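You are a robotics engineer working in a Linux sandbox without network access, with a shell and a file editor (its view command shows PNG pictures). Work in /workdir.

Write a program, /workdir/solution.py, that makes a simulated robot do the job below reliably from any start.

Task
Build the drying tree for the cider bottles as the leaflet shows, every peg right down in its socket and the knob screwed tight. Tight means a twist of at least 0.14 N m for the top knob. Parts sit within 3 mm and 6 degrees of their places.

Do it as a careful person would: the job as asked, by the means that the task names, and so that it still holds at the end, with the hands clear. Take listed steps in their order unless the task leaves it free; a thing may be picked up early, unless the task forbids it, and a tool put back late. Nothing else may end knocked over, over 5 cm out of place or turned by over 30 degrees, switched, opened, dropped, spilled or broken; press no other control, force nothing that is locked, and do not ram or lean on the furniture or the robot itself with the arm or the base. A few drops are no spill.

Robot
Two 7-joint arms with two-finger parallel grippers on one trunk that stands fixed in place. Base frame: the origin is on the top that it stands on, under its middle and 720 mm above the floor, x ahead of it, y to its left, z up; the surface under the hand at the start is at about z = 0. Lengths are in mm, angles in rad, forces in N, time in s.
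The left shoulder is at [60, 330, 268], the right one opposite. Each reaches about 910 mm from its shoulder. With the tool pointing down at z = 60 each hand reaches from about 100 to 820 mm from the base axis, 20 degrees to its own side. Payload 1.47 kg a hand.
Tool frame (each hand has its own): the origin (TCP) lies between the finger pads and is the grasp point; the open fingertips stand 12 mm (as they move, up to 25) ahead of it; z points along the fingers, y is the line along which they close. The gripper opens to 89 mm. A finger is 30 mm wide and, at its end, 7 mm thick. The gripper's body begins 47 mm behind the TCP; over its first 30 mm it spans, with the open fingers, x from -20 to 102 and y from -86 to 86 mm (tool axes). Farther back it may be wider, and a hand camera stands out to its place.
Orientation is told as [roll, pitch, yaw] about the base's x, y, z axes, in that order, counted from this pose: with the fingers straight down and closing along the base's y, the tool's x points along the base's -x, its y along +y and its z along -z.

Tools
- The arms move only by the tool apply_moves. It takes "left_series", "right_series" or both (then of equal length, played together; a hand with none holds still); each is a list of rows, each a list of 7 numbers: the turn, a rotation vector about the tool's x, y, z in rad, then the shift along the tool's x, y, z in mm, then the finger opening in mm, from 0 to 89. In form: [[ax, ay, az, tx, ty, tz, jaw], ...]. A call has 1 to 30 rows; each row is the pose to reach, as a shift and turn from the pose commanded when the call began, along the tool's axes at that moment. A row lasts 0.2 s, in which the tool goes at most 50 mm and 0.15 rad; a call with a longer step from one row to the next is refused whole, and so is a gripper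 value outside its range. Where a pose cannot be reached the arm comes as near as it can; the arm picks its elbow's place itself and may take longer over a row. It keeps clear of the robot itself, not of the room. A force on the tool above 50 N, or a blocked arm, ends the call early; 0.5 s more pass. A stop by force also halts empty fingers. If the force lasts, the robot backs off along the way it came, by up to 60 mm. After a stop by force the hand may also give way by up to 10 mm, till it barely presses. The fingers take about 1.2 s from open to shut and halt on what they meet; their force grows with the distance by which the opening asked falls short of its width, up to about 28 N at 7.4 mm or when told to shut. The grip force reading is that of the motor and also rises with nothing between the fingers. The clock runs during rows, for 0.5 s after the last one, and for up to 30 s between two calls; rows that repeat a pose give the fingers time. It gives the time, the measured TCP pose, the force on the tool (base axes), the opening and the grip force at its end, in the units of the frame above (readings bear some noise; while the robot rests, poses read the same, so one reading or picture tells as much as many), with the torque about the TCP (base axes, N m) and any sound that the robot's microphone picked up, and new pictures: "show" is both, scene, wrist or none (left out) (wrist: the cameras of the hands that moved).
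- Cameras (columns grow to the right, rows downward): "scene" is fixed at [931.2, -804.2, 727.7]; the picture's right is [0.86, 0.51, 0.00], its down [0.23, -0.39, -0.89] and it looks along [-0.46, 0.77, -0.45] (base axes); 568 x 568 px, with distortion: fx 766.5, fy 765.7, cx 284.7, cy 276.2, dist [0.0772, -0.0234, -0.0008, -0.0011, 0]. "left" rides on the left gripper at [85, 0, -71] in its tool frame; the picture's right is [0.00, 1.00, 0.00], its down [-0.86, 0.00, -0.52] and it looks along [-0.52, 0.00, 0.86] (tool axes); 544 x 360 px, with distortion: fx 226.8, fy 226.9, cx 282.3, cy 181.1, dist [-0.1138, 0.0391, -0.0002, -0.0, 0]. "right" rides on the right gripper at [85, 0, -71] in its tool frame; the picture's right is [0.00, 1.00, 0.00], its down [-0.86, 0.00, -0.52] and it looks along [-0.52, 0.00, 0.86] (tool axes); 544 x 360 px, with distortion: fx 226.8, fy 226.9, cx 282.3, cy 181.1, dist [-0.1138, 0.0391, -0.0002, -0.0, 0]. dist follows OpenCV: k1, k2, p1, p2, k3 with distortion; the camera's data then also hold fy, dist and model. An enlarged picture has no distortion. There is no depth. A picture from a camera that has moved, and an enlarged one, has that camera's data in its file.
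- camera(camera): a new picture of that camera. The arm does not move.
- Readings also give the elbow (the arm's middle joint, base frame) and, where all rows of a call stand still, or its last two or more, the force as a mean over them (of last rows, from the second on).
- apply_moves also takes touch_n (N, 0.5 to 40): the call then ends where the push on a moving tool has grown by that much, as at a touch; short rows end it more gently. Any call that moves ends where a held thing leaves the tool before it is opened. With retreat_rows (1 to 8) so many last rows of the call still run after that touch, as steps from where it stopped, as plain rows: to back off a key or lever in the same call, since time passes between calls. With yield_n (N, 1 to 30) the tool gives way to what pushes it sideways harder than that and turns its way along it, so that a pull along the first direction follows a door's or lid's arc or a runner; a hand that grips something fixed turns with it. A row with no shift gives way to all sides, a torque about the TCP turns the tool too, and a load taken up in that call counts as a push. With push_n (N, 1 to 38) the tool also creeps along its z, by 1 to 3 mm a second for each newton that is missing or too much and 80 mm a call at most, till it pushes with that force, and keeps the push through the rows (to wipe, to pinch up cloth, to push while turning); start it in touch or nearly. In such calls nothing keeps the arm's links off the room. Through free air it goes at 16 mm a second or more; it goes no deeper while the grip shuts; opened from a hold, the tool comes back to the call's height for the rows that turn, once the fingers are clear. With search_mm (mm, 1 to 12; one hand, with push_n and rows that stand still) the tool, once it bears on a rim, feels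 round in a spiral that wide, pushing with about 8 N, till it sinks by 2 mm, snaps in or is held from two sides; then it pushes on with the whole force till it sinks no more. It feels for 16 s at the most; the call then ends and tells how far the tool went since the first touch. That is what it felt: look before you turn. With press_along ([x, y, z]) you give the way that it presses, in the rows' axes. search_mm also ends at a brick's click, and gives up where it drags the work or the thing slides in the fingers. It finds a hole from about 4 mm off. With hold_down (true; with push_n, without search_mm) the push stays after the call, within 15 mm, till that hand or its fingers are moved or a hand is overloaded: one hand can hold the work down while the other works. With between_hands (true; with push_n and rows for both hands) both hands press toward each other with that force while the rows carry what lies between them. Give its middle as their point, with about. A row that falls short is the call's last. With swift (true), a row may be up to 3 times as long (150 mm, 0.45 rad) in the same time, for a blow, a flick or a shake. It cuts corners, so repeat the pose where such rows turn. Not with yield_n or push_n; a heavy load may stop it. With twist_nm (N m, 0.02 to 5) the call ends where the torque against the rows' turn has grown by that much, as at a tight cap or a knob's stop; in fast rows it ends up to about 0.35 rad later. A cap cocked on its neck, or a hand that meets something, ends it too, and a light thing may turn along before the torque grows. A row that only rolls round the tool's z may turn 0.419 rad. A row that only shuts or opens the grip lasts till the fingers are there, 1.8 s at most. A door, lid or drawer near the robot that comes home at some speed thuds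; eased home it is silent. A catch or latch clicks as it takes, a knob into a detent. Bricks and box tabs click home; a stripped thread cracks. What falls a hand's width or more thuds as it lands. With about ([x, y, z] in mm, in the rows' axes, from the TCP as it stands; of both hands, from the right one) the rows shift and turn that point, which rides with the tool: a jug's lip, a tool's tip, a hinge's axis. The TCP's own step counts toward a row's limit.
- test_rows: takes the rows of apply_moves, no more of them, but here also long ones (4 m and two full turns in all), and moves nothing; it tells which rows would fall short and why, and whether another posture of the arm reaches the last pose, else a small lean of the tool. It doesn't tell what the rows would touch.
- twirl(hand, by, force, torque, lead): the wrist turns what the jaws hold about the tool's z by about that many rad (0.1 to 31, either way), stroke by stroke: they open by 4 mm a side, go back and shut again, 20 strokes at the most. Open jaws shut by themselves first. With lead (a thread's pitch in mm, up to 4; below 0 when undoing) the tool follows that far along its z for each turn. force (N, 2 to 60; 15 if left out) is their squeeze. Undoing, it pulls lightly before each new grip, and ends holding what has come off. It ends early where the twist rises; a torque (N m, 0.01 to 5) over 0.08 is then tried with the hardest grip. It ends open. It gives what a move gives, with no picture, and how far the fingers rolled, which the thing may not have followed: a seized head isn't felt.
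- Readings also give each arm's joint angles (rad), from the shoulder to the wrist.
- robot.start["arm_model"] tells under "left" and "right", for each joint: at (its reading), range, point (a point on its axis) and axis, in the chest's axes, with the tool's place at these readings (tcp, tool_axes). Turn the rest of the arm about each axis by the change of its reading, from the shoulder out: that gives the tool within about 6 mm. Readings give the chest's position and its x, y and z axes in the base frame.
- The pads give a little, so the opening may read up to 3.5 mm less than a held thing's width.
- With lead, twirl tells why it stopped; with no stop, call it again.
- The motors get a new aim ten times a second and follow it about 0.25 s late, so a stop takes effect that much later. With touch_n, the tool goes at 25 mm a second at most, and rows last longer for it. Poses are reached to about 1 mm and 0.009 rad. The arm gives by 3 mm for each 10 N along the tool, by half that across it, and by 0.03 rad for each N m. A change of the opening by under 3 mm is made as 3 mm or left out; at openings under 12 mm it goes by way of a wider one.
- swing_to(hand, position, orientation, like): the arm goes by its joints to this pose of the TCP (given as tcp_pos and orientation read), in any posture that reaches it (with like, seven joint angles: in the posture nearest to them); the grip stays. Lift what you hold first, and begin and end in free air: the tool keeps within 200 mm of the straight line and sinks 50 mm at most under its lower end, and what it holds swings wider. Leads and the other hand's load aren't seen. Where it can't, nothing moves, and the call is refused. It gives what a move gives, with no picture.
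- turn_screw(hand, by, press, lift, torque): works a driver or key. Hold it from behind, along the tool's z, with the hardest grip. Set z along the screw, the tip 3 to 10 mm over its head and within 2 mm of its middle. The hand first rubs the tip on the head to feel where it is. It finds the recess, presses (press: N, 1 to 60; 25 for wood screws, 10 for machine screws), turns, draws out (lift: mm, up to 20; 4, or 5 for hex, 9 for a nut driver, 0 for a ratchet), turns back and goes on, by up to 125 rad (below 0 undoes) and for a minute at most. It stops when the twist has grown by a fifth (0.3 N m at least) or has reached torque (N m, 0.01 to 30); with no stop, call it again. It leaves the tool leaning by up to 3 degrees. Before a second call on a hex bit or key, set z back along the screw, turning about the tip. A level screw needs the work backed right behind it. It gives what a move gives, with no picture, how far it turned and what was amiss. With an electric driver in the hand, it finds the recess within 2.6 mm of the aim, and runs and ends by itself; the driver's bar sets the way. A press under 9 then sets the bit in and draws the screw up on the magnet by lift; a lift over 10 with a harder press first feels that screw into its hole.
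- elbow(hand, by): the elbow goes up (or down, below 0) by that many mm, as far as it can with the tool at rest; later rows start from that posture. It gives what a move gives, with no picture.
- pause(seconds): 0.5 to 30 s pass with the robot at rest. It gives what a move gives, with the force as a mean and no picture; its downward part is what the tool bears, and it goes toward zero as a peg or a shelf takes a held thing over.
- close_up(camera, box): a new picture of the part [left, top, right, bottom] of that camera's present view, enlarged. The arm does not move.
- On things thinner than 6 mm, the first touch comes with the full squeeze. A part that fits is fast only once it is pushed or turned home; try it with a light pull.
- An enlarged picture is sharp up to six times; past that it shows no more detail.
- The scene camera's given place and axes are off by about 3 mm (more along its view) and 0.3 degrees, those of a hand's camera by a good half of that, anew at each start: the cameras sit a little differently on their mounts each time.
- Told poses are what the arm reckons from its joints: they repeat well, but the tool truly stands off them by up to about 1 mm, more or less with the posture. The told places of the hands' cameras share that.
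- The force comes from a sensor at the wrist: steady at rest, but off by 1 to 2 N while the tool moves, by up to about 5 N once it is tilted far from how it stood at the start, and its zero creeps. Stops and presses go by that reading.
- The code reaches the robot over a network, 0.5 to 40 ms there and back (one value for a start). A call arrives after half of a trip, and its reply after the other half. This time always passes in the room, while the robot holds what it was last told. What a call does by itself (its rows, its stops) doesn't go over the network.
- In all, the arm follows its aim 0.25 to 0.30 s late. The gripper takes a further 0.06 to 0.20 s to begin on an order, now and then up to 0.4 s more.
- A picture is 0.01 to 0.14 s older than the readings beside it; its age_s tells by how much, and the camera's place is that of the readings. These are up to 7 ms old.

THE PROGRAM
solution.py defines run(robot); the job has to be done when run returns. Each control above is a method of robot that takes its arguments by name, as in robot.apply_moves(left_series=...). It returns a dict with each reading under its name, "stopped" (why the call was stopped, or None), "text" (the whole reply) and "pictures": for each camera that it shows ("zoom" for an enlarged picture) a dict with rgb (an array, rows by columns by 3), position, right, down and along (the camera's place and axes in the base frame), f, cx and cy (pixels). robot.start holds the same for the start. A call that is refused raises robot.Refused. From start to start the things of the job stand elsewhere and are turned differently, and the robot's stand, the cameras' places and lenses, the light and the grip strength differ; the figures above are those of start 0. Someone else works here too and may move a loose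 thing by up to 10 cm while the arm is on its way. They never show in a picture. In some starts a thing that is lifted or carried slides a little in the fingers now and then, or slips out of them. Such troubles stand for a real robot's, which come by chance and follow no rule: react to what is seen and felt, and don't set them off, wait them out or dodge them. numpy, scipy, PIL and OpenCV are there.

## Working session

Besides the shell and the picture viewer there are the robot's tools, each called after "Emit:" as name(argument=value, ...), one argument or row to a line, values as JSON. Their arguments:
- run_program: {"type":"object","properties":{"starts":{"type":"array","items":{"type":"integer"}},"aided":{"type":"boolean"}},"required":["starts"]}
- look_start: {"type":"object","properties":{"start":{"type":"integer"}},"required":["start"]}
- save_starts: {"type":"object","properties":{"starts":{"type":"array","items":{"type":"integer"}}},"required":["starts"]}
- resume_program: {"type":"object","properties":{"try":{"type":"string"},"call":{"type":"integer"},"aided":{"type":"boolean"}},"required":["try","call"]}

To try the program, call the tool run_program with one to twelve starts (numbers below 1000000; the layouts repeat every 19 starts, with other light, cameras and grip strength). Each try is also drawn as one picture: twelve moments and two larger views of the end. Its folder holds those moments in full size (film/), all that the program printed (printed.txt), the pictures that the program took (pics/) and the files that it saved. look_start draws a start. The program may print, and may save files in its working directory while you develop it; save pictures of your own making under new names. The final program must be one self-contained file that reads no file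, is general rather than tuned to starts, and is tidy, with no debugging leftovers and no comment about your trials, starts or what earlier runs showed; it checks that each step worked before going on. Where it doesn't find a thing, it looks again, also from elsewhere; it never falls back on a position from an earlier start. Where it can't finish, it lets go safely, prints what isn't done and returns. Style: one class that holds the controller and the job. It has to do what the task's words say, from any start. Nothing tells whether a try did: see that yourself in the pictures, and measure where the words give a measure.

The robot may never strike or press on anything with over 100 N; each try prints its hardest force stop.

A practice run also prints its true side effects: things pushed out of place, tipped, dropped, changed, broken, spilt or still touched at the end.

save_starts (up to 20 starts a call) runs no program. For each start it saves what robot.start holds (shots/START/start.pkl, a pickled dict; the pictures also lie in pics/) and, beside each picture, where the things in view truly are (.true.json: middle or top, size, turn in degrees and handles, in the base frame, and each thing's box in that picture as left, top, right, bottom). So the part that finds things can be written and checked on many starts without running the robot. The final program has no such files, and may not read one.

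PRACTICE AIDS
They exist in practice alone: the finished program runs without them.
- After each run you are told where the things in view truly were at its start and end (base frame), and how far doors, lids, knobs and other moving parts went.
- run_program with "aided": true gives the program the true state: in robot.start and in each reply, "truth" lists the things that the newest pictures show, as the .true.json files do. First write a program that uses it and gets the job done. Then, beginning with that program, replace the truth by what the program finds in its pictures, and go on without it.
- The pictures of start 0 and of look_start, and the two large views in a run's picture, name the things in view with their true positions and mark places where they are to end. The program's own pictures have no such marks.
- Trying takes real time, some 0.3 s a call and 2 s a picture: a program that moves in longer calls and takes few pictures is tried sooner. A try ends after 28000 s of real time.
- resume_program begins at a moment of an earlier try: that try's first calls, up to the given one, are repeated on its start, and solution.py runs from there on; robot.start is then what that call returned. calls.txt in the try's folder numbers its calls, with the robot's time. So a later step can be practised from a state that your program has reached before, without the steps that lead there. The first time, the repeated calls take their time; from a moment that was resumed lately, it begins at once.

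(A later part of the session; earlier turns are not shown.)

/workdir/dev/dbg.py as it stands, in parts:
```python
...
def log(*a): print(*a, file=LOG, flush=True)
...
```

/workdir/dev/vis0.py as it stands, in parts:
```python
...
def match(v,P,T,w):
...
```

```bash
cd /workdir && grep -n -E 'DROP|FAIL|SLIP|put_tier|put_knob|circle (True|False)|pick_up|set_down|stopp|TOUCH' runs/033_start158/log.txt | cut -c1-230 | sed -n 1,120p
```

```text
54:45 t=57.6 put_tier red
72:DROP red way [ 301.   -112.73   77.72]
76:60 SLIP the red slipped out of the left hand 2, 0.02, -0.01]
84:60 FAIL in put_tier: the red slipped out of the left hand
110:  circle True [ 302.71 -115.79    0.77] err [-0.3   0.27  0.27] yaw 0.3 tilt 0.1/0 set()
111:78 t=107.2 put_tier red
136:  95 166.4 apply l {'touch_n': 10} [391.2, 116.6, 144.8] [0.0, 0.002, 2.489] F [0.0, 0.5, 0.9] w 42.2 20.6 ['stopped in row 19 (left hand): TOUCH'] [ 0.55 -0.14  0.02  2.45  0.01  0.83 -0.08]
142:98 t=169.3 put_tier green
156:DROP green lift [675.67 153.57  35.1 ]
173:  119 197.8 apply l {'touch_n': 10} [393.9, 118.2, 318.8] [0.003, -0.002, 2.941] F [0.8, 0.1, 0.5] w 42.2 20.2 ['stopped in row 6 (left hand): TOUCH'] [ 0.51 -0.28  0.05  2.07  0.02  1.35  0.35]
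176:120 FAIL in put_tier: the green tier does not go on its spigot
179:121 t=216.5 put_tier green
181:121 t=216.5 set_down left green
185:  124 223.9 apply l {'touch_n': 4} [618.5, 146.7, 130.8] [0.005, 0.002, 2.042] F [0.3, -0.1, 0.3] w 42.2 21.2 ['stopped in row 18 (left hand): TOUCH'] [ 0.3   0.49  0.02  1.67 -0.01  0.99 -0.78]
209:  circle True [597.86 174.21   0.24] err [-1.14  1.1  -0.26] yaw -0.6 tilt 0.1/0 set()
231:  157 287.5 apply l {'touch_n': 10} [391.9, 116.2, 260.3] [-0.011, -0.009, 1.957] F [0.2, 0.3, 0.8] w 42.2 20.9 ['stopped in row 19 (left hand): TOUCH'] [ 0.54 -0.27  0.03  2.23 -0.01  1.19 -0.61]
237:160 t=290.6 put_knob
256:DROP knob poised [391.94 116.88 324.72]
260:177 SLIP the knob slipped out of the left hand , -0.29, -0.02]
268:177 FAIL in bring: the knob slipped out of the left hand
269:177 FAIL in put_knob: the knob slipped out of the left hand
292:  circle False [491.94 246.88 174.  ] err [  98.94  130.88 -115.  ] yaw 9.0 tilt 0.0/0 {'knob'}
311:  circle False [460. 525.  90.] err [  67.  409. -199.] yaw 9.0 tilt 0.0/0 {'knob'}
330:  circle False [ 5. 30. 54.] err [-388.  -86. -235.] yaw 9.0 tilt 0.0/0 {'knob'}
349:  circle False [345. 440.  18.] err [ -48.  324. -271.] yaw 9.0 tilt 0.0/0 {'knob'}
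353:  circle False [320. 490.   0.] err [ -73.  374. -289.] yaw 9.0 tilt 0.0/0 {'knob'}
355:  circle False [65. 20.  0.] err [-328.  -96. -289.] yaw 9.0 tilt 0.0/0 {'knob'}
374:  circle False [335. 415.  90.] err [ -58.  299. -199.] yaw 9.0 tilt 0.0/0 {'knob'}
395:  circle False [530. 560.  18.] err [ 137.  444. -271.] yaw 9.0 tilt 0.0/0 {'knob'}
414:  circle False [385. 315. 114.] err [  -8.  199. -175.] yaw 9.0 tilt 0.0/0 {'knob'}
433:  circle False [525. 565.  18.] err [ 132.  449. -271.] yaw 9.0 tilt 0.0/0 {'knob'}
439:  circle False [65. -5.  0.] err [-328. -121. -289.] yaw 9.0 tilt 0.0/0 {'knob'}
445:  circle False [280. 455.   0.] err [-113.  339. -289.] yaw 9.0 tilt 0.0/0 {'knob'}
447:  circle False [530. 580.   0.] err [ 137.  464. -289.] yaw 9.0 tilt 0.0/0 {'knob'}
466:  circle False [390. 120. 270.] err [ -3.   4. -19.] yaw 9.0 tilt 0.0/0 {'knob'}
470:  circle False [345. 500.   0.] err [ -48.  384. -289.] yaw 9.0 tilt 0.0/0 {'knob'}
472:  circle False [545. 575.   0.] err [ 152.  459. -289.] yaw 9.0 tilt 0.0/0 {'knob'}
474:  circle False [335. 395.   0.] err [ -58.  279. -289.] yaw 9.0 tilt 0.0/0 {'knob'}
478:  circle False [490. 595.   0.] err [  97.  479. -289.] yaw 9.0 tilt 0.0/0 {'knob'}
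501:  circle False [  0. -15.  -6.] err [-393. -131. -295.] yaw 9.0 tilt 0.0/0 {'knob'}
503:  circle False [270. 470.   0.] err [-123.  354. -289.] yaw 9.0 tilt 0.0/0 {'knob'}
526:  circle False [395. 115. 270.] err [  2.  -1. -19.] yaw 9.0 tilt 0.0/0 {'knob'}
528:  circle False [65. 15.  0.] err [-328. -101. -289.] yaw 9.0 tilt 0.0/0 {'knob'}
549:  circle False [460.  15.  -6.] err [  67. -101. -295.] yaw 9.0 tilt 0.0/0 {'knob'}
555:  circle False [510. 575.   0.] err [ 117.  459. -289.] yaw 9.0 tilt 0.0/0 {'knob'}
557:  circle False [450. 245.   0.] err [  57.  129. -289.] yaw 9.0 tilt 0.0/0 {'knob'}
559:  circle False [495. 205.   0.] err [ 102.   89. -289.] yaw 9.0 tilt 0.0/0 {'knob'}
565:  circle False [550. 580.   0.] err [ 157.  464. -289.] yaw 9.0 tilt 0.0/0 {'knob'}
586:  circle False [525. 560.  18.] err [ 132.  444. -271.] yaw 9.0 tilt 0.0/0 {'knob'}
588:  circle False [520. 105.   0.] err [ 127.  -11. -289.] yaw 9.0 tilt 0.0/0 {'knob'}
594:  circle False [330. -10.   0.] err [ -63. -126. -289.] yaw 9.0 tilt 0.0/0 {'knob'}
596:  circle False [390. -25.   0.] err [  -3. -141. -289.] yaw 9.0 tilt 0.0/0 {'knob'}
598:  circle False [475.  20.   0.] err [  82.  -96. -289.] yaw 9.0 tilt 0.0/0 {'knob'}
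599:407 FAIL in find: not found: knob
623:  circle False [381.94 106.88 270.  ] err [-11.06  -9.12 -19.  ] yaw 9.0 tilt 0.0/0 {'knob'}
644:  circle False [ 505. -215.  210.] err [ 112. -331.  -79.] yaw 9.0 tilt 0.0/0 {'knob'}
665:  circle False [565. 610.  18.] err [ 172.  494. -271.] yaw 9.0 tilt 0.0/0 {'knob'}
689:  circle False [315.  25.  -6.] err [ -78.  -91. -295.] yaw 9.0 tilt 0.0/0 {'knob'}
714:  circle False [230. 415. 234.] err [-163.  299.  -55.] yaw 9.0 tilt 0.0/0 {'knob'}
733:  circle False [335. 415.  90.] err [ -58.  299. -199.] yaw 9.0 tilt 0.0/0 {'knob'}
752:  circle False [385. 115. 270.] err [ -8.  -1. -19.] yaw 9.0 tilt 0.0/0 {'knob'}
756:  circle False [525. 570.   0.] err [ 132.  454. -289.] yaw 9.0 tilt 0.0/0 {'knob'}
775:  circle False [510. 375.  -6.] err [ 117.  259. -295.] yaw 9.0 tilt 0.0/0 {'knob'}
791:  circle False [ 55. 365.   0.] err [-338.  249. -289.] yaw 9.0 tilt 0.0/0 {'knob'}
801:  circle False [280. 455.   0.] err [-113.  339. -289.] yaw 9.0 tilt 0.0/0 {'knob'}
803:  circle False [530. 580.   0.] err [ 137.  464. -289.] yaw 9.0 tilt 0.0/0 {'knob'}
822:  circle False [500. 340. 198.] err [107. 224. -91.] yaw 9.0 tilt 0.0/0 {'knob'}
826:  circle False [545. 575.   0.] err [ 152.  459. -289.] yaw 9.0 tilt 0.0/0 {'knob'}
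828:  circle False [345. 500.   0.] err [ -48.  384. -289.] yaw 9.0 tilt 0.0/0 {'knob'}
830:  circle False [335. 400.   0.] err [ -58.  284. -289.] yaw 9.0 tilt 0.0/0 {'knob'}
834:  circle False [490. 595.   0.] err [  97.  479. -289.] yaw 9.0 tilt 0.0/0 {'knob'}
855:  circle False [ 60. -20.  78.] err [-333. -136. -211.] yaw 9.0 tilt 0.0/0 {'knob'}
857:  circle False [270. 470.   0.] err [-123.  354. -289.] yaw 9.0 tilt 0.0/0 {'knob'}
880:  circle False [395. 115. 270.] err [  2.  -1. -19.] yaw 9.0 tilt 0.0/0 {'knob'}
899:  circle False [65. 15. 78.] err [-328. -101. -211.] yaw 9.0 tilt 0.0/0 {'knob'}
901:  circle False [360.  -5.   0.] err [ -33. -121. -289.] yaw 9.0 tilt 0.0/0 {'knob'}
922:  circle False [275. 405.  78.] err [-118.  289. -211.] yaw 9.0 tilt 0.0/0 {'knob'}
924:  circle False [540. 570.   0.] err [ 147.  454. -289.] yaw 9.0 tilt 0.0/0 {'knob'}
926:  circle False [300. 370.   0.] err [ -93.  254. -289.] yaw 9.0 tilt 0.0/0 {'knob'}
932:  circle False [550. 580.   0.] err [ 157.  464. -289.] yaw 9.0 tilt 0.0/0 {'knob'}
953:  circle False [535. 570.  18.] err [ 142.  454. -271.] yaw 9.0 tilt 0.0/0 {'knob'}
972:  circle False [390. 120. 270.] err [ -3.   4. -19.] yaw 9.0 tilt 0.0/0 {'knob'}
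978:  circle False [370. -20.   0.] err [ -23. -136. -289.] yaw 9.0 tilt 0.0/0 {'knob'}
979:684 FAIL in find: not found: knob
1003:  circle False [381.94 106.88 270.  ] err [-11.06  -9.12 -19.  ] yaw 9.0 tilt 0.0/0 {'knob'}
1024:  circle False [ 505. -215.  210.] err [ 112. -331.  -79.] yaw 9.0 tilt 0.0/0 {'knob'}
1045:  circle False [565. 605.  18.] err [ 172.  489. -271.] yaw 9.0 tilt 0.0/0 {'knob'}
1069:  circle False [310.  30.  -6.] err [ -83.  -86. -295.] yaw 9.0 tilt 0.0/0 {'knob'}
1093:  circle False [230. 420. 234.] err [-163.  304.  -55.] yaw 9.0 tilt 0.0/0 {'knob'}
1114:  circle False [-5. 30. 54.] err [-398.  -86. -235.] yaw 9.0 tilt 0.0/0 {'knob'}
1133:  circle False [395. 255.   6.] err [   2.  139. -283.] yaw 9.0 tilt 0.0/0 {'knob'}
1137:  circle False [525. 575.   0.] err [ 132.  459. -289.] yaw 9.0 tilt 0.0/0 {'knob'}
1156:  circle False [415. 365. 210.] err [ 22. 249. -79.] yaw 9.0 tilt 0.0/0 {'knob'}
1158:  circle False [60. 50.  0.] err [-333.  -66. -289.] yaw 9.0 tilt 0.0/0 {'knob'}
1164:  circle False [65. -5.  0.] err [-328. -121. -289.] yaw 9.0 tilt 0.0/0 {'knob'}
1170:  circle False [280. 455.   0.] err [-113.  339. -289.] yaw 9.0 tilt 0.0/0 {'knob'}
1172:  circle False [535. 585.   0.] err [ 142.  469. -289.] yaw 9.0 tilt 0.0/0 {'knob'}
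1191:  circle False [500. 340. 198.] err [107. 224. -91.] yaw 9.0 tilt 0.0/0 {'knob'}
1195:  circle False [545. 575.   0.] err [ 152.  459. -289.] yaw 9.0 tilt 0.0/0 {'knob'}
1197:  circle False [345. 495.   0.] err [ -48.  379. -289.] yaw 9.0 tilt 0.0/0 {'knob'}
1199:  circle False [335. 400.   0.] err [ -58.  284. -289.] yaw 9.0 tilt 0.0/0 {'knob'}
1203:  circle False [490. 595.   0.] err [  97.  479. -289.] yaw 9.0 tilt 0.0/0 {'knob'}
1224:  circle False [ 60. -20.  78.] err [-333. -136. -211.] yaw 9.0 tilt 0.0/0 {'knob'}
1226:  circle False [270. 470.   0.] err [-123.  354. -289.] yaw 9.0 tilt 0.0/0 {'knob'}
1249:  circle False [395. 115. 270.] err [  2.  -1. -19.] yaw 9.0 tilt 0.0/0 {'knob'}
1251:  circle False [360.  -5.   0.] err [ -33. -121. -289.] yaw 9.0 tilt 0.0/0 {'knob'}
1253:  circle False [80.  0.  0.] err [-313. -116. -289.] yaw 9.0 tilt 0.0/0 {'knob'}
1257:  circle False [510. 575.   0.] err [ 117.  459. -289.] yaw 9.0 tilt 0.0/0 {'knob'}
1259:  circle False [450. 245.   0.] err [  57.  129. -289.] yaw 9.0 tilt 0.0/0 {'knob'}
1261:  circle False [495. 205.   0.] err [ 102.   89. -289.] yaw 9.0 tilt 0.0/0 {'knob'}
1267:  circle False [550. 580.   0.] err [ 157.  464. -289.] yaw 9.0 tilt 0.0/0 {'knob'}
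1269:  circle False [475.  15.   0.] err [  82. -101. -289.] yaw 9.0 tilt 0.0/0 {'knob'}
1273:  circle False [355. -20.   0.] err [ -38. -136. -289.] yaw 9.0 tilt 0.0/0 {'knob'}
1275:  circle False [300.  15.   0.] err [ -93. -101. -289.] yaw 9.0 tilt 0.0/0 {'knob'}
1276:887 FAIL in find: not found: knob
1300:  circle True [392.73 116.36 335.31] err [-1.62  0.52 10.36] yaw 1.3 tilt 175.6/0 {'knob'}
1301:904 t=1697.1 put_knob
1303:904 t=1697.1 pick_up knob
1313:912 t=1721.6 set_down left knob
1318:  916 1731.1 apply l {'touch_n': 4} [725.3, 285.3, 31.0] [-0.001, 0.455, 1.567] F [1.4, 2.1, 2.1] w 37.7 21.0 ['stopped in row 19 (left hand): TOUCH'] [-0.34  1.    0.43  1.24  0.11  0.99 -1.73]
```

```bash
cd /workdir && sed -n 1298,1500p runs/033_start158/log.txt | grep -v -E '^  travel|densest' | cut -c1-210 | head -120; ls runs/033_start158/fall*.jpg | tail -30
```

```text
  fit_fallen 42 knob [381.94 126.88 303.  ] share 0.57 [392.73 116.36 335.31] tilt 176
  circle True [392.73 116.36 335.31] err [-1.62  0.52 10.36] yaw 1.3 tilt 175.6/0 {'knob'}
904 t=1697.1 put_knob
904 t=1697.1 take knob
904 t=1697.1 pick_up knob
  905 1709.2 apply l  [382.4, 386.2, 390.4] [0.002, 0.001, 3.141] F [0.6, 0.5, 1.1] w 58.5 0.1 
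  906 1712.6 swing l  [315.3, 84.3, 418.9] [-0.003, -1.049, 0.407] F [1.6, -3.0, 3.6] w 58.5 0.1  [ 0.89 -0.54  0.38  2.27 -0.86  1.49 -1.4 ]
  907 1713.5 swing l  [315.2, 84.7, 368.6] [-0.003, -1.051, 0.407] F [1.6, -3.0, 3.4] w 58.5 0.1  [ 0.89 -0.53  0.39  2.39 -0.87  1.42 -1.29]
  908 1714.4 apply l  [347.4, 98.0, 349.1] [-0.001, -1.047, 0.407] F [1.6, -3.3, 3.6] w 58.5 0.1 
  909 1717.1 apply l {'touch_n': 5} [383.5, 113.0, 325.6] [0.012, -1.052, 0.387] F [1.6, -2.9, 3.5] w 58.5 0.1 
  910 1718.7 apply l  [383.4, 112.9, 325.7] [0.012, -1.052, 0.387] F [1.4, -3.1, 3.8] w 37.7 21.5 
  911 1720.0 apply l  [383.6, 113.4, 351.1] [0.012, -1.052, 0.387] F [1.5, -3.0, 1.6] w 37.7 20.8 
  912 1721.6 apply l  [294.7, 75.4, 404.7] [0.009, -1.053, 0.393] F [1.8, -3.0, 1.8] w 37.7 21.1 
912 t=1721.6 set_down left knob
  913 1723.2 swing l  [294.8, 75.4, 444.5] [0.007, -1.051, 0.395] F [1.6, -3.0, 1.6] w 37.7 20.6  [ 0.87 -0.53  0.44  2.19 -0.83  1.56 -1.43]
  914 1725.6 swing l  [726.2, 287.3, 112.4] [-0.003, 0.447, 1.569] F [1.2, 2.1, 0.0] w 37.7 20.9  [-0.35  0.88  0.45  1.21  0.12  1.13 -1.67]
  915 1726.7 apply l  [726.1, 286.0, 63.1] [0.0, 0.461, 1.574] F [1.4, 3.1, 2.9] w 37.7 20.9 
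  916 1731.1 apply l {'touch_n': 4} [725.3, 285.3, 31.0] [-0.001, 0.455, 1.567] F [1.4, 2.1, 2.1] w 37.7 21.0 ['stopped in row 19 (left hand): TOUCH'] [-0.34  1.    0.43  1.24  0.11  0.99 -1.73]
916 t=1731.1 release left knob table
  917 1732.6 apply l  [725.4, 285.2, 31.1] [0.005, 0.445, 1.571] F [1.1, 2.1, 1.5] w 70.3 0.2 
  918 1734.1 apply l  [725.2, 321.9, 107.7] [0.005, 0.445, 1.571] F [1.1, 2.1, 1.4] w 70.3 0.1 
918 t=1734.1 find
918 t=1734.1 circle knob
  919 1735.9 swing l  [604.4, 249.3, 390.2] [-0.002, 0.002, 2.096] F [0.9, 0.5, 1.2] w 70.3 0.0  [ 0.15  0.31 -0.01  1.18  0.    1.65 -0.9 ]
  920 1737.3 apply l  [604.5, 249.3, 390.2] [-0.002, 0.002, 2.094] F [0.7, 0.6, 0.9] w 88.8 0.1 
  922 1739.6 swing l  [644.8, 399.7, 390.3] [0.0, 0.0, -2.616] F [0.6, 0.5, 0.9] w 88.8 0.0  [-0.11  0.52 -0.01  0.86  0.    1.76  0.41]
  923 1740.6 apply l  [644.6, 399.6, 390.2] [0.0, 0.0, -2.618] F [0.6, 0.7, 0.9] w 88.8 0.0 
  925 1742.9 swing l  [466.4, 296.8, 390.4] [-0.003, 0.002, -1.571] F [0.5, 0.6, 1.1] w 88.8 0.1  [ 0.07 -0.21  0.01  1.8   0.    1.56  1.65]
  926 1743.8 apply l  [466.8, 296.6, 390.2] [-0.003, 0.002, -1.572] F [0.7, 0.6, 0.9] w 88.8 0.0 
  928 1747.6 swing l  [666.7, 276.4, 390.4] [0.004, 0.0, -3.14] F [0.7, 0.7, 0.9] w 88.8 0.0  [ 0.06  0.74  0.1   0.48 -0.07  1.92  0.11]
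  930 1749.0 swing l  [586.0, 50.4, 390.1] [-0.007, 0.002, 2.62] F [0.2, -0.2, 1.4] w 88.8 0.1  [ 0.47  0.57  0.04  0.78 -0.03  1.79 -0.02]
  932 1750.8 swing l  [586.7, 503.4, 389.7] [0.002, -0.002, -2.616] F [1.5, 0.9, 0.8] w 88.8 0.0  [-0.3   0.33 -0.03  1.15  0.01  1.67  0.2 ]
  fit_fallen 43 knob [716.51 276.36  15.  ] share 0.41 [712.55 262.44  40.09] tilt 146
  circle False [716.51 276.36  -6.  ] err [ -1.49   7.36 -10.  ] yaw 10.0 tilt 0.0/104 {'knob'}
934 t=1750.8 circle knob
  circle False [715. 270.   0.] err [-3.  1. -4.] yaw -2.9 tilt 0.0/104 {'knob'}
934 t=1750.8 circle knob
  935 1765.3 swing l  [542.6, 634.0, 389.8] [-0.001, 0.004, -2.618] F [1.0, 0.6, 0.9] w 88.8 0.1  [-0.55  0.41 -0.02  1.04  0.01  1.69 -0.04]
  936 1767.0 apply l  [541.9, 635.4, 389.9] [0.0, 0.004, -2.616] F [1.0, 0.6, 0.9] w 88.8 0.1 
  938 1768.6 swing l  [358.4, 790.1, 390.0] [0.002, 0.0, -2.094] F [0.7, 0.9, 0.8] w 88.8 0.0  [-0.99  0.3  -0.01  1.19  0.01  1.65  0.05]
  939 1769.5 apply l  [359.8, 789.9, 389.7] [0.0, 0.0, -2.098] F [0.8, 0.5, 0.8] w 88.8 0.0 
  941 1771.6 swing l  [585.0, 399.1, 390.5] [-0.005, -0.002, 3.138] F [0.8, 0.4, 0.6] w 88.8 0.1  [-0.15  0.22  0.02  1.3  -0.01  1.62 -0.13]
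  942 1772.5 apply l  [585.0, 400.1, 390.2] [-0.005, -0.002, 3.142] F [0.8, 0.7, 0.7] w 88.8 0.1 
  944 1774.8 swing l  [500.7, 555.8, 390.8] [0.007, 0.003, -2.616] F [0.6, 1.0, 1.1] w 88.8 0.0  [-0.33  0.08 -0.16  1.48  0.02  1.58  0.04]
  946 1776.9 swing l  [545.3, 320.7, 390.0] [0.004, -0.004, -3.138] F [0.7, 0.6, 0.8] w 88.8 0.1  [-0.06  0.05  0.08  1.51 -0.    1.58  0.02]
  948 1779.6 swing l  [320.3, 709.8, 390.5] [-0.002, 0.0, -2.094] F [0.7, 0.2, 1.3] w 88.8 0.0  [-0.92 -0.04 -0.05  1.62 -0.    1.56  0.08]
  fit_fallen 44 knob [545. 580.  15.] share 0.40 [520.63 576.26  43.26] tilt 95
  circle False [545. 580.  -6.] err [-173.  311.  -10.] yaw 10.0 tilt 0.0/104 {'knob'}
949 t=1779.6 circle knob
  950 1794.0 swing l  [466.2, 550.7, 389.9] [0.0, -0.002, -2.616] F [0.8, 0.6, 0.8] w 88.8 0.2  [-0.69 -0.03  0.19  1.61  0.01  1.56  0.02]
  951 1795.8 apply l  [466.7, 549.9, 389.6] [0.0, -0.002, -2.616] F [0.8, 0.6, 0.7] w 88.8 0.0 
  953 1797.9 swing l  [285.9, 704.6, 389.9] [0.0, -0.002, -2.098] F [0.8, 0.5, 1.1] w 88.8 0.0  [-0.92 -0.12 -0.1   1.7  -0.01  1.56  0.02]
  954 1799.6 apply l  [284.8, 704.9, 389.8] [0.002, -0.002, -2.098] F [0.8, 0.5, 0.9] w 88.8 0.1 
  956 1802.5 swing l  [510.2, 315.9, 390.0] [0.0, -0.002, -3.14] F [0.8, 0.7, 0.7] w 88.8 0.2  [-0.03 -0.07  0.06  1.66  0.01  1.56  0.03]
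  957 1804.2 apply l  [510.0, 314.9, 389.9] [0.0, -0.002, -3.14] F [0.9, 0.8, 0.9] w 88.8 0.1 
  959 1806.7 swing l  [486.1, 541.5, 390.3] [0.0, -0.004, -2.618] F [0.8, 0.9, 0.7] w 88.8 0.0  [-0.27  0.02 -0.19  1.55  0.    1.57  0.06]
  961 1808.8 swing l  [530.2, 305.9, 389.9] [0.0, -0.002, -3.14] F [0.9, 0.7, 0.8] w 88.8 0.0  [-0.01  0.    0.06  1.58  0.    1.57  0.05]
  963 1811.7 swing l  [306.6, 694.6, 390.3] [-0.002, -0.002, -2.098] F [0.8, 0.6, 0.9] w 88.8 0.0  [-0.97 -0.11 -0.    1.69 -0.    1.56  0.07]
  fit_fallen 45 knob [530. 565.  51.] share 0.41 [521.85 603.67  29.59] tilt 57
  circle False [530. 565.  30.] err [-188.  296.   26.] yaw 10.0 tilt 0.0/104 {'knob'}
  966 1826.6 swing l  [645.7, 397.4, 388.8] [0.0, -0.003, -2.616] F [1.0, 0.7, 0.7] w 88.8 0.0  [-0.13  0.53  0.02  0.85 -0.01  1.77  0.41]
967 t=1826.6 circle knob
  circle False [720. 270.   0.] err [ 2.  1. -4.] yaw -2.9 tilt 0.0/104 {'knob'}
967 t=1826.6 circle knob
  circle False [595. 660.   0.] err [-123.  391.   -4.] yaw -2.9 tilt 0.0/104 {'knob'}
967 t=1826.6 circle knob
  968 1828.6 swing l  [445.5, 204.2, 389.8] [-0.004, 0.002, -3.14] F [0.6, 0.5, 1.0] w 88.8 0.2  [ 0.29 -0.23  0.02  1.81  0.    1.55  0.31]
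  969 1830.4 apply l  [445.1, 204.7, 390.0] [-0.002, 0.0, -3.138] F [0.9, 0.5, 1.0] w 88.8 0.1 
  971 1831.9 swing l  [363.7, -21.4, 389.9] [-0.002, 0.002, 2.616] F [0.5, 0.7, 1.1] w 88.8 0.0  [ 0.76 -0.03  0.1   1.61  0.    1.56  0.33]
  972 1832.9 apply l  [365.1, -20.5, 389.8] [0.002, 0.0, 2.62] F [0.9, 0.5, 1.0] w 88.8 0.1 
  974 1835.9 swing l  [495.7, 463.9, 390.0] [-0.002, 0.0, 3.138] F [1.0, 0.6, 0.9] w 88.8 0.0  [-0.22 -0.05 -0.08  1.64 -0.01  1.56 -0.3 ]
  975 1837.6 apply l  [495.2, 465.5, 390.0] [-0.002, 0.0, 3.14] F [0.9, 0.5, 0.9] w 88.8 0.0 
  977 1840.0 swing l  [444.9, 334.6, 389.7] [0.0, 0.0, 3.14] F [1.0, 0.5, 1.0] w 88.8 0.1  [-0.02 -0.29  0.    1.88  0.    1.56 -0.01]
  979 1841.8 swing l  [364.8, 560.7, 390.1] [0.002, 0.002, -2.618] F [0.9, 0.4, 0.9] w 88.8 0.1  [-0.65 -0.3   0.    1.89  0.    1.56 -0.13]
  981 1844.3 swing l  [364.9, 109.4, 389.9] [0.002, 0.0, 2.618] F [1.1, 0.4, 1.0] w 88.8 0.0  [ 0.61 -0.32  0.02  1.9   0.01  1.56  0.1 ]
  fit_fallen 46 knob [495. 335. 207.] share 0.39 [436.92 399.71 193.15] tilt 103
  circle False [495. 335. 186.] err [-223.   66.  182.] yaw 10.0 tilt 0.0/104 {'knob'}
  983 1858.7 swing l  [516.0, 606.5, 389.5] [0.002, 0.003, -2.613] F [1.1, 0.6, 1.3] w 88.8 0.0  [-0.52  0.23 -0.03  1.29  0.01  1.62 -0.02]
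984 t=1858.7 circle knob
  circle False [550. 585.   0.] err [-168.  316.   -4.] yaw -2.9 tilt 0.0/104 {'knob'}
984 t=1858.7 circle knob
  circle False [715. 275.   0.] err [-3.  6. -4.] yaw -2.9 tilt 0.0/104 {'knob'}
984 t=1858.7 circle knob
  circle False [575. 660.   0.] err [-143.  391.   -4.] yaw -2.9 tilt 0.0/104 {'knob'}
  985 1860.3 swing l  [300.0, 570.1, 419.9] [0.0, 0.003, -2.356] F [1.0, 0.1, 1.2] w 88.8 0.0  [-0.75 -0.42 -0.02  1.9  -0.01  1.66  0.01]
  986 1863.7 swing r  [225.5, -143.2, 390.0] [0.003, 0.0, -2.095] F [0.4, 0.1, 0.3] w 88.8 0.1  [ 0.82 -0.74  0.02  2.19  0.01  1.69 -0.21]
  988 1866.4 swing r  [301.1, -571.5, 419.7] [0.0, -0.002, 2.354] F [-0.1, 0.2, 0.5] w 88.8 0.1  [-0.75 -0.41 -0.02  1.89 -0.01  1.67  0.01]
  989 1868.3 swing l  [500.1, 248.5, 390.0] [-0.006, 0.0, 3.141] F [0.8, 0.4, 0.9] w 88.8 0.1  [ 0.12 -0.08  0.06  1.67 -0.    1.56  0.18]
990 t=1868.3 circle knob
  991 1871.0 swing l  [237.6, 429.9, 389.9] [-0.002, -0.003, -2.618] F [1.0, 0.6, 0.9] w 88.8 0.0  [-0.5  -0.88 -0.01  2.26 -0.01  1.77  0.02]
  992 1872.7 apply l  [236.4, 430.0, 389.9] [0.0, -0.003, -2.618] F [1.0, 0.7, 0.8] w 88.8 0.1 
  994 1875.1 swing l  [55.9, 584.9, 389.7] [0.002, -0.004, -2.094] F [1.1, 0.6, 0.9] w 88.8 0.0  [-1.12 -0.76 -0.27  2.17 -0.18  1.71 -0.29]
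  995 1876.9 apply l  [54.8, 585.1, 389.7] [0.003, -0.004, -2.094] F [1.0, 0.7, 1.0] w 88.8 0.0 
  997 1879.4 swing l  [278.8, 714.7, 390.2] [0.004, 0.0, -3.14] F [0.9, 0.5, 0.8] w 88.8 0.0  [-1.   -0.1  -0.05  1.68 -0.    1.56 -1.05]
  998 1881.2 apply l  [279.6, 714.7, 389.9] [0.004, 0.0, -3.14] F [1.1, 0.6, 0.8] w 88.8 0.0 
  1000 1883.9 swing l  [219.9, 474.9, 389.9] [0.002, 0.0, -3.14] F [0.9, 0.6, 1.0] w 88.8 0.1  [-0.76 -0.84  0.01  2.24  0.01  1.74 -0.75]
  1002 1886.1 swing l  [45.9, 604.7, 389.8] [0.0, -0.003, -2.098] F [0.9, 0.6, 0.7] w 88.8 0.1  [-1.15 -0.69 -0.28  2.14 -0.18  1.68 -0.34]
  1004 1888.7 swing l  [268.8, 735.0, 390.0] [0.0, 0.001, -3.141] F [1.0, 0.7, 1.1] w 88.8 0.0  [-1.07 -0.06 -0.03  1.64  0.    1.56 -1.09]
  fit_fallen 47 knob [270. 475.  39.] share 0.27 [273.2  449.92 114.19] tilt 92
  circle False [270. 475.  18.] err [-448.  206.   14.] yaw 10.0 tilt 0.0/104 {'knob'}
1005 t=1888.7 circle knob
  circle False [535. 585.   0.] err [-183.  316.   -4.] yaw -2.9 tilt 0.0/104 {'knob'}
1005 t=1888.7 circle knob
  circle False [490. 200.   0.] err [-228.  -69.   -4.] yaw -2.9 tilt 0.0/104 {'knob'}
  1006 1905.4 swing l  [275.4, 143.8, 390.7] [0.0, -0.002, 2.096] F [1.1, 0.6, 0.8] w 88.8 0.1  [ 0.72 -0.62 -0.01  2.12 -0.01  1.64 -0.33]
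1007 t=1905.4 circle knob
  circle False [555. 600.   0.] err [-163.  331.   -4.] yaw -2.9 tilt 0.0/104 {'knob'}
1007 t=1905.4 circle knob
  circle False [715. 275.   0.] err [-3.  6. -4.] yaw -2.9 tilt 0.0/104 {'knob'}
1007 t=1905.4 circle knob
  circle False [580. 680.   0.] err [-138.  411.   -4.] yaw -2.9 tilt 0.0/104 {'knob'}
  1008 1908.3 swing l  [275.3, 557.3, 389.9] [-0.002, 0.002, -2.094] F [1.1, 0.5, 0.7] w 88.8 0.0  [-0.81 -0.53  0.    2.07 -0.    1.6   0.24]
1009 t=1908.3 circle knob
  circle False [490. 595.   0.] err [-228.  326.   -4.] yaw -2.9 tilt 0.0/104 {'knob'}
1009 t=1908.3 circle knob
  1010 1910.4 swing l  [615.4, 204.0, 390.7] [0.0, 0.003, 3.14] F [1.0, 0.6, 0.8] w 88.8 0.0  [ 0.21  0.4   0.01  1.04 -0.01  1.69  0.23]
  1011 1911.4 apply l  [615.2, 204.9, 389.9] [0.001, 0.003, -3.14] F [1.1, 0.5, 0.8] w 88.8 0.1 
  1013 1912.9 swing l  [535.4, -21.1, 390.2] [-0.002, -0.003, 2.616] F [1.0, 0.5, 0.6] w 88.8 0.2  [ 0.63  0.54  0.01  0.83 -0.01  1.78  0.11]
  1014 1913.9 apply l  [535.4, -19.9, 389.7] [0.0, -0.003, 2.618] F [1.1, 0.6, 0.8] w 88.8 0.1 
  1016 1915.8 swing l  [534.7, 431.2, 390.2] [0.009, 0.0, -2.618] F [1.0, 0.7, 0.7] w 88.8 0.0  [-0.2   0.05 -0.01  1.52  0.01  1.57  0.31]
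runs/033_start158/fall64_knob.jpg
runs/033_start158/fall65_knob.jpg
runs/033_start158/fall66_knob.jpg
runs/033_start158/fall67_knob.jpg
runs/033_start158/fall68_knob.jpg
runs/033_start158/fall69_knob.jpg
runs/033_start158/fall70_knob.jpg
runs/033_start158/fall71_knob.jpg
runs/033_start158/fall72_knob.jpg
runs/033_start158/fall73_knob.jpg
runs/033_start158/fall74_knob.jpg
runs/033_start158/fall75_knob.jpg
runs/033_start158/fall76_knob.jpg
runs/033_start158/fall77_knob.jpg
runs/033_start158/fall78_knob.jpg
runs/033_start158/fall79_knob.jpg
runs/033_start158/fall80_knob.jpg
runs/033_start158/fall81_knob.jpg
runs/033_start158/fall82_knob.jpg
runs/033_start158/fall83_knob.jpg
runs/033_start158/fall84_knob.jpg
runs/033_start158/fall85_knob.jpg
runs/033_start158/fall86_knob.jpg
runs/033_start158/fall87_knob.jpg
runs/033_start158/fall88_knob.jpg
runs/033_start158/fall89_knob.jpg
runs/033_start158/fall90_knob.jpg
runs/033_start158/fall91_knob.jpg
runs/033_start158/fall92_knob.jpg
runs/033_start158/fall93_knob.jpg
```

View /workdir/runs/033_start158/fall43_knob.jpg

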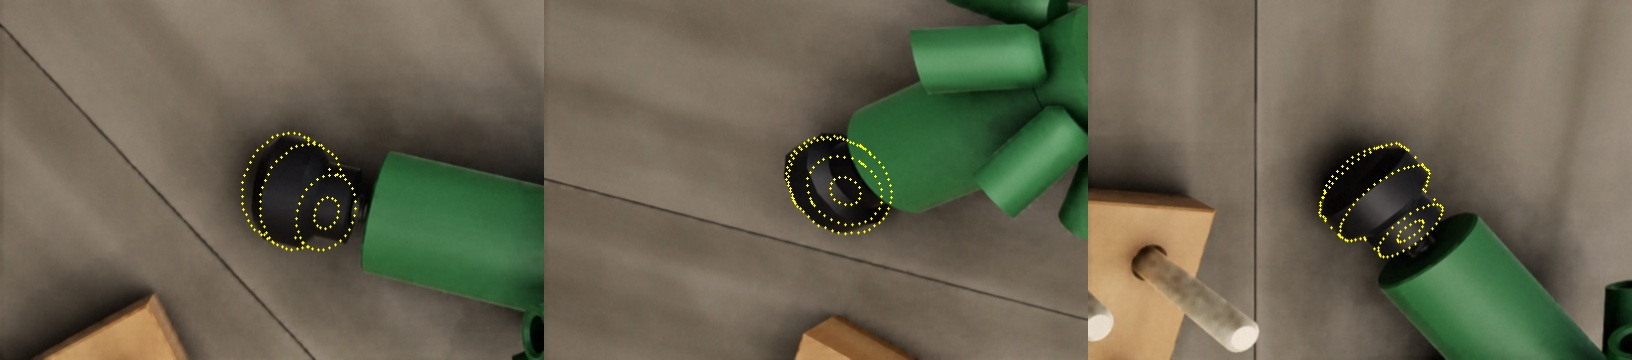

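View /workdir/runs/033_start158/fall42_knob.jpg

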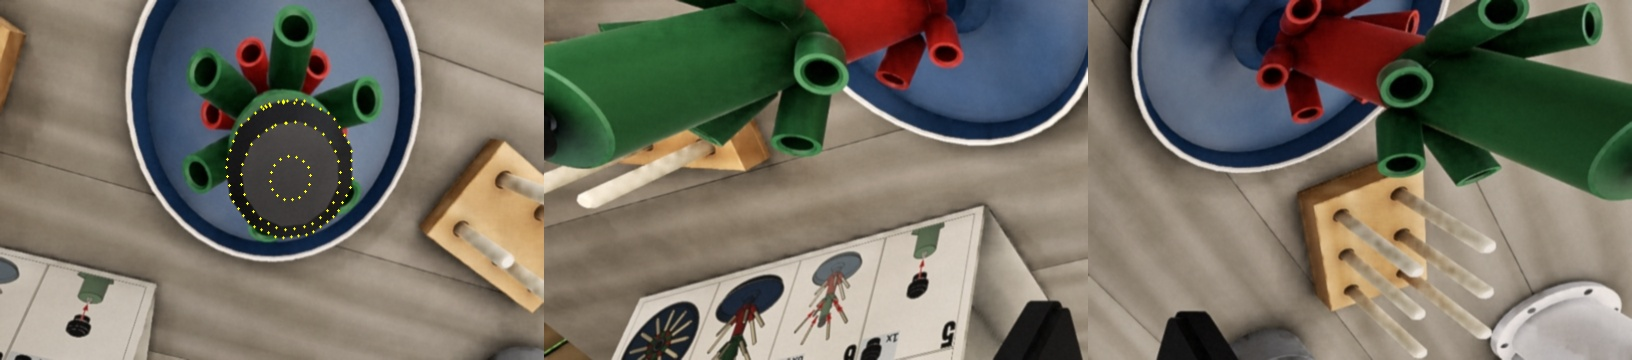

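```bash
cd /workdir && grep -n -E 'FAIL|SLIP|put_knob|circle True|pick_up|set_down|stopp' runs/033_start158/log.txt | cut -c1-250 | sed -n '28,70p'; cat runs/033_start158/printed.txt | tail -20; grep -h 'fit_fallen.*knob' runs/03[1-3]*/log.txt | grep -v 158 | wc -l; for d in runs/03[1-3]*; do echo $d $(grep -h 'fit_fallen.*knob' $d/log.txt | awk '{for(i=1;i<=NF;i++) if($i=="share") printf "%s ", $(i+1)}' | cut -c1-100); done
```

```text
2135:1473 t=2802.4 put_knob
2137:1473 t=2802.4 pick_up knob
2146:1480 t=2828.6 set_down left knob
2150:  1483 2840.1 apply l {'touch_n': 4} [723.6, 271.6, 34.8] [0.002, 0.305, -2.089] F [0.9, -0.8, 1.5] w 37.7 21.0 ['stopped in row 19 (left hand): TOUCH'] [ 0.22  0.83 -0.08  1.44 -0.32  0.79  1.44]
2173:  circle True [735.4  293.78  26.76] err [-1.39  0.65  0.53] yaw -6.8 tilt 103.6/104 {'knob'}
2174:1500 t=2861.8 pick_up knob
2183:1507 t=2887.3 set_down left knob
2187:  1510 2895.6 apply l {'touch_n': 4} [659.5, 235.6, 33.1] [-0.005, 0.749, -1.573] F [1.3, -1.6, 1.1] w 37.4 21.1 ['stopped in row 18 (left hand): TOUCH'] [ 0.68  1.   -0.44  1.3  -0.34  1.21  2.12]
2444:1680 FAIL in find: not found: knob
2445:1680 FAIL in take: not found: knob
2446:1680 FAIL in put_knob: not found: knob
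2740:1881 FAIL in find: not found: knob
Setback: the red slipped out of the left hand
Setback: the green tier does not go on its spigot
Setback: the knob slipped out of the left hand
Setback: not found: knob
Setback: not found: knob
Setback: not found: knob
Setback: not found: knob
Setback: not found: knob
Setback: not found: knob
Setback: not found: knob
Not done: the knob, the green tier's pegs, centring the tiers, parking the hands
['red@way', 'green@lift', 'knob@poised'] calls 1883 t 3583.6 cpu 1372
106
runs/031_start133
runs/032_start133
runs/033_start152 0.60
runs/033_start153
runs/033_start154 0.78
runs/033_start155 0.32 0.23 0.30 0.27 0.37 0.74 0.67 0.84 0.78 0.86 0.92
runs/033_start156
runs/033_start157
runs/033_start158 0.30 0.33 0.47 0.44 0.33 0.44 0.34 0.46 0.35 0.41 0.34 0.32 0.42 0.31 0.28 0.43 0.41 0.36 0.34 0.36
runs/033_start165 0.74 0.84
```

```bash
cd /workdir && for d in runs/0[0-3]*; do if [ -f $d/log.txt ] && ! grep -q DROP $d/log.txt; then grep -H -B3 -E '^[0-9]+ SLIP' $d/log.txt | cut -c1-200; fi; done | head -70; echo; grep -h ' load ' runs/02[5-9]*/log.txt runs/030*/log.txt | grep -v peg | awk '{print}' | sed -E 's/ +/ /g' | awk -F'shares' '{print $1, $2}' | grep -E 'slid \[[^]]* (-?[4-9]\.|-?[1-9][0-9]\.)' | cut -c1-170 | head -30
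```

```text
runs/023_start28/log.txt-  15 20.9 apply l  [267.8, -220.7, 134.8] [0.004, 0.002, 2.339] F [0.0, 0.0, -1.7] w 42.0 27.4 
runs/023_start28/log.txt-  16 22.4 apply l  [267.6, -221.0, 241.2] [0.006, 0.003, 2.339] F [0.0, -0.2, -0.2] w 38.8 1.0 ['heard: thud']
runs/023_start28/log.txt-  17 23.0 swing l  [267.9, -221.3, 240.4] [0.006, 0.003, 2.339] F [0.0, -0.1, -0.2] w 5.6 1.7 ['stopped (left hand): the held thing left the tool']
runs/023_start28/log.txt:17 SLIP the red slipped out of the left hand right_joint angles: [0.122, -0.552, -0.599, 1.878, -0.304, 1.726, 0.332]
runs/023_start30/log.txt-  travel left cost 0.0 posture off 0.05
runs/023_start30/log.txt-  SLID? knob there [0.21 0.38 0.2 ] -0.2864777058168792
runs/023_start30/log.txt-  154 228.6 swing l  [620.8, 232.0, 198.9] [0.012, -0.011, 1.693] F [0.3, 5.6, -2.1] w 0.0 15.4 ['heard: thud', 'stopped (left hand): the held thing left the tool']
runs/023_start30/log.txt:154 SLIP the knob slipped out of the left hand 0.415, -0.023, 1.894, -0.01, 1.66, 0.007]
runs/028_start109/log.txt-  52 75.7 apply l  [219.5, -128.8, 94.6] [-0.001, 0.002, 1.882] F [0.2, 0.0, 0.0] w 42.0 27.2 
runs/028_start109/log.txt-  53 77.1 apply l  [219.6, -128.6, 130.2] [-0.001, 0.004, 1.882] F [0.0, 0.2, -1.6] w 42.0 27.1 
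runs/028_start109/log.txt-  54 78.4 apply l  [219.0, -128.1, 235.2] [-0.002, 0.009, 1.881] F [0.3, 0.2, -0.5] w 22.0 1.7 ['heard: thud', 'stopped in row 5 (left hand): the held thing left the tool']
runs/028_start109/log.txt:54 SLIP the red slipped out of the left hand w: [7.9, -281.9, 557.0]

 59 load red   [0.38 0.5 ] slid [-0.24 -0.19 4.05] [ 0.09 0.06 -0.12] err [-1. 0.29 -4.02] yaw -0.9 tilt 0.4/0
 51 load red   [0.47 0.77] slid [ 0.11 -0.02 4.23] [0.01 0.21 2.98] err [-1.3 -0.29 0.11] yaw 0.2 tilt 0.4/0
```

```bash
cd /workdir && cat > /tmp/ls.py <<'E'
import re,glob,numpy as np,collections
S=collections.defaultdict(list)
for f in sorted(glob.glob('runs/02[6-9]*/log.txt')+glob.glob('runs/03*/log.txt')):
    for l in open(f):
        m=re.match(r'\s+(\d+) load (\w+).*shares \[([^\]]*)\] slid \[([^\]]*)\] \[([^\]]*)\](.*)',l)
        if m:
            sh=list(map(float,m[3].split())); sl=np.array(list(map(float,m[4].split())))
            S[m[2]].append((max(sh),sh,np.linalg.norm(sl),f.split('/')[1],m[1],m[5],m[6][:70]))
for k,v in S.items():
    a=np.array([x[0] for x in v]); print(k,len(a),np.percentile(a,[0,2,5,10,50]).round(2))
    for x in sorted(v)[:7]: print('   ',x[1],'%.1f'%x[2],*x[3:])
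    print('  slides')
    for x in sorted(v,key=lambda x:-x[2])[:6]: print('   ',x[1],'%.1f'%x[2],*x[3:])
E
python /tmp/ls.py
```

```text
red 47 [0.36 0.4  0.4  0.41 0.7 ]
    [0.36, 0.36] 0.0 027_start28 129 0. 0. 0.  err [ 0.42 -0.31 -1.96] yaw -15.5 tilt 0.1/1
    [0.37, 0.4] 0.0 027_start28 135 0. 0. 0.  err [ 0.69 -0.22 -2.06] yaw -15.2 tilt 0.1/0
    [0.4, 0.37] 0.0 027_start28 95 0. 0. 0.  err [1.2  0.05 0.54] yaw -13.3 tilt 0.3/1
    [0.4, 0.38] 0.0 033_start153 61 0. 0. 0.  err [-4.98  2.96  0.52] yaw 12.2 tilt 0.5/7
    [0.4, 0.39] 0.0 027_start28 86 0. 0. 0.  err [0.68 0.34 2.34] yaw -4.5 tilt 0.1/0
    [0.35, 0.41] 0.0 027_start28 113 0. 0. 0.  err [ 0.26  0.41 -1.76] yaw -15.3 tilt 0.2/1
    [0.37, 0.43] 33.7 033_start153 58  -0.07   0.16 -12.3   err [-5.74  1.54  0.02] yaw 12.4 tilt 0.4/7
  slides
    [0.33, 0.45] 33.8 033_start154 63  -0.03   0.11 -29.93  err [-9.53  5.63  0.21] yaw -29.2 tilt 0.3/16
    [0.37, 0.43] 33.7 033_start153 58  -0.07   0.16 -12.3   err [-5.74  1.54  0.02] yaw 12.4 tilt 0.4/7
    [0.47, 0.77] 4.2 030_start133 51 0.01 0.21 2.98  err [-1.3  -0.29  0.11] yaw 0.2 tilt 0.4/0
    [0.38, 0.5] 4.1 028_start110 59  0.09  0.06 -0.12  err [-1.    0.29 -4.02] yaw -0.9 tilt 0.4/0
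    [0.79, 0.8] 1.3 029_start120 56  0.09  0.3  -0.01  err [ 0.53  1.18 -0.21] yaw 0.2 tilt 0.6/0
    [0.76, 0.77] 1.3 030_start137 68 0.04 0.37 0.01  err [1.03 0.53 0.21] yaw 0.3 tilt 0.3/0
green 32 [0.34 0.36 0.37 0.38 0.84]
    [0.34, 0.32] 0.0 033_start156 128 0. 0. 0.  err [-4.41 10.47  6.7 ] yaw 29.9 tilt 0.7/16
    [0.34, 0.37] 0.0 033_start156 119 0. 0. 0.  err [-8.28  7.17 34.23] yaw -0.4 tilt 0.2/15
    [0.37, 0.36] 0.0 033_start156 136 0. 0. 0.  err [-3.56 10.7   6.69] yaw 29.3 tilt 0.3/16
    [0.38, 0.37] 0.0 033_start158 117 0. 0. 0.  err [-12.07   2.33   4.06] yaw -25.0 tilt 0.3/13
    [0.39, 0.37] 0.0 033_start156 130 0. 0. 0.  err [-2.57 10.72  7.09] yaw 29.0 tilt 0.5/15
    [0.27, 0.4] 31.2 033_start158 113  0.04  0.3  26.87  err [-9.6   6.86  4.56] yaw -25.3 tilt 0.0/12
    [0.3, 0.4] 27.4 033_start156 125  -0.2    0.2  -29.58  err [-8.04  8.32  6.71] yaw 29.9 tilt 0.8/16
  slides
    [0.27, 0.4] 31.2 033_start158 113  0.04  0.3  26.87  err [-9.6   6.86  4.56] yaw -25.3 tilt 0.0/12
    [0.3, 0.4] 27.4 033_start156 125  -0.2    0.2  -29.58  err [-8.04  8.32  6.71] yaw 29.9 tilt 0.8/16
    [0.46, 0.81] 2.0 029_start122 218 -0.02 -0.24  4.37  err [ 0.84 -0.99  0.09] yaw -0.2 tilt 0.5/1
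    [0.88, 0.88] 1.3 030_start150 203 -0.03  0.17 -0.02  err [ 0.79  0.18 -0.37] yaw 0.3 tilt 0.5/0
    [0.91, 0.92] 1.1 029_start120 202  0.06 -0.02 -0.12  err [0.75 1.51 0.32] yaw -0.6 tilt 0.0/0
    [0.9, 0.9] 1.1 030_start134 212 -0.    0.14  0.06  err [-0.11 -1.31  0.18] yaw 0.1 tilt 0.3/0
peg 265 [0.47 0.62 0.68 0.74 0.89]
    [0.47, 0.47] 0.5 029_start122 100  0.38  0.14 -0.02  err [-0.32 -0.19  1.11] yaw  tilt 35.4/35
    [0.54, 0.56] 0.6 029_start122 157 -0.12 -0.03 -0.01  err [0.41 0.18 0.12] yaw  tilt 35.1/35
    [0.59, 0.57] 0.6 029_start122 384  0.29 -0.31  0.02  err [ 0.51 -0.79  0.97] yaw  tilt 35.1/35
    [0.59, 0.59] 0.2 029_start129 368 -0.11 -0.28 -0.    err [-1.32  0.89 -0.62] yaw  tilt 34.8/35
    [0.6, 0.56] 0.5 029_start124 298  0.46 -0.8   0.27  err [ 0.32  0.43 -0.09] yaw  tilt 35.7/35
    [0.61, 0.61] 0.7 028_start110 189 -0.   -0.57 -0.03  err [ 0.64  0.93 -0.33] yaw  tilt 35.8/35
    [0.61, 0.63] 0.6 028_start105 99  0.39 -0.32  0.19  err [0.67 0.98 0.4 ] yaw  tilt 35.3/35
  slides
    [0.71, 0.88] 1.8 029_start122 323 -0.11  0.21  0.41  err [ 0.24 -0.72 -0.64] yaw  tilt 35.3/35
    [0.9, 0.9] 1.5 030_start150 122  0.09 -0.44  0.08  err [ 1.11 -0.19  0.46] yaw  tilt 35.1/35
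    [0.91, 0.89] 1.4 028_start110 82  0.18 -0.43 -0.04  err [1.81 1.   1.23] yaw  tilt 34.4/34
    [0.91, 0.91] 1.4 030_start144 155  0.16 -0.05  0.05  err [ 0.37 -1.21 -0.27] yaw  tilt 35.0/35
    [0.93, 0.93] 1.4 030_start134 149  0.18 -0.27  0.01  err [-0.34 -1.67  0.1 ] yaw  tilt 35.4/35
    [0.72, 0.6] 1.4 029_start121 177 0.21 0.26 0.01  err [-0.85  2.38 -0.26] yaw  tilt 34.3/35
knob 24 [0.78 0.8  0.82 0.82 0.85]
    [0.76, 0.78] 1.2 030_start136 299  0.01  0.05 -0.27  err [-2.99 -0.11 -1.81] yaw -0.1 tilt 0.4/0
    [0.81, 0.82] 0.1 029_start128 248  0.04  0.01 -0.02  err [-0.77 -0.64 -0.14] yaw -0.6 tilt 0.2/0
    [0.82, 0.81] 0.6 030_start136 301 -0.12  0.   -0.25  err [-2.54 -0.24 -1.02] yaw 0.2 tilt 0.5/0
    [0.82, 0.83] 0.8 030_start133 239  0.15 -0.22  0.12  err [ 0.67  0.07 -0.04] yaw -0.3 tilt 0.3/0
    [0.82, 0.83] 1.4 030_start134 246  0.07 -0.01 -0.17  err [-0.45 -0.92  0.43] yaw 0.3 tilt 0.2/0
    [0.19, 0.84] 3.4 030_start151 233  0.07 -0.09  0.04  err [-0.65  0.24 -0.08] yaw 0.0 tilt 0.3/0
    [0.82, 0.84] 1.0 028_start110 245 -0.   -0.22  0.18  err [-0.13  0.82 -0.43] yaw -0.1 tilt 0.2/0
  slides
    [0.19, 0.84] 3.4 030_start151 233  0.07 -0.09  0.04  err [-0.65  0.24 -0.08] yaw 0.0 tilt 0.3/0
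    [0.86, 0.85] 1.7 029_start120 221 0.02 0.02 0.28  err [-0.05  1.08 -0.68] yaw 0.5 tilt 0.1/0
    [0.86, 0.88] 1.6 030_start144 232 0.01 0.18 0.09  err [ 1.15 -0.65 -0.86] yaw 0.3 tilt 0.3/0
    [0.83, 0.85] 1.5 029_start124 248  0.2  -0.11 -0.08  err [-0.73  0.18 -0.69] yaw 0.6 tilt 0.1/0
    [0.82, 0.83] 1.4 030_start134 246  0.07 -0.01 -0.17  err [-0.45 -0.92  0.43] yaw 0.3 tilt 0.2/0
    [0.86, 0.76] 1.3 030_start137 236 -0.04 -0.19  0.02  err [0.92 0.29 0.01] yaw -0.4 tilt 0.1/0
```

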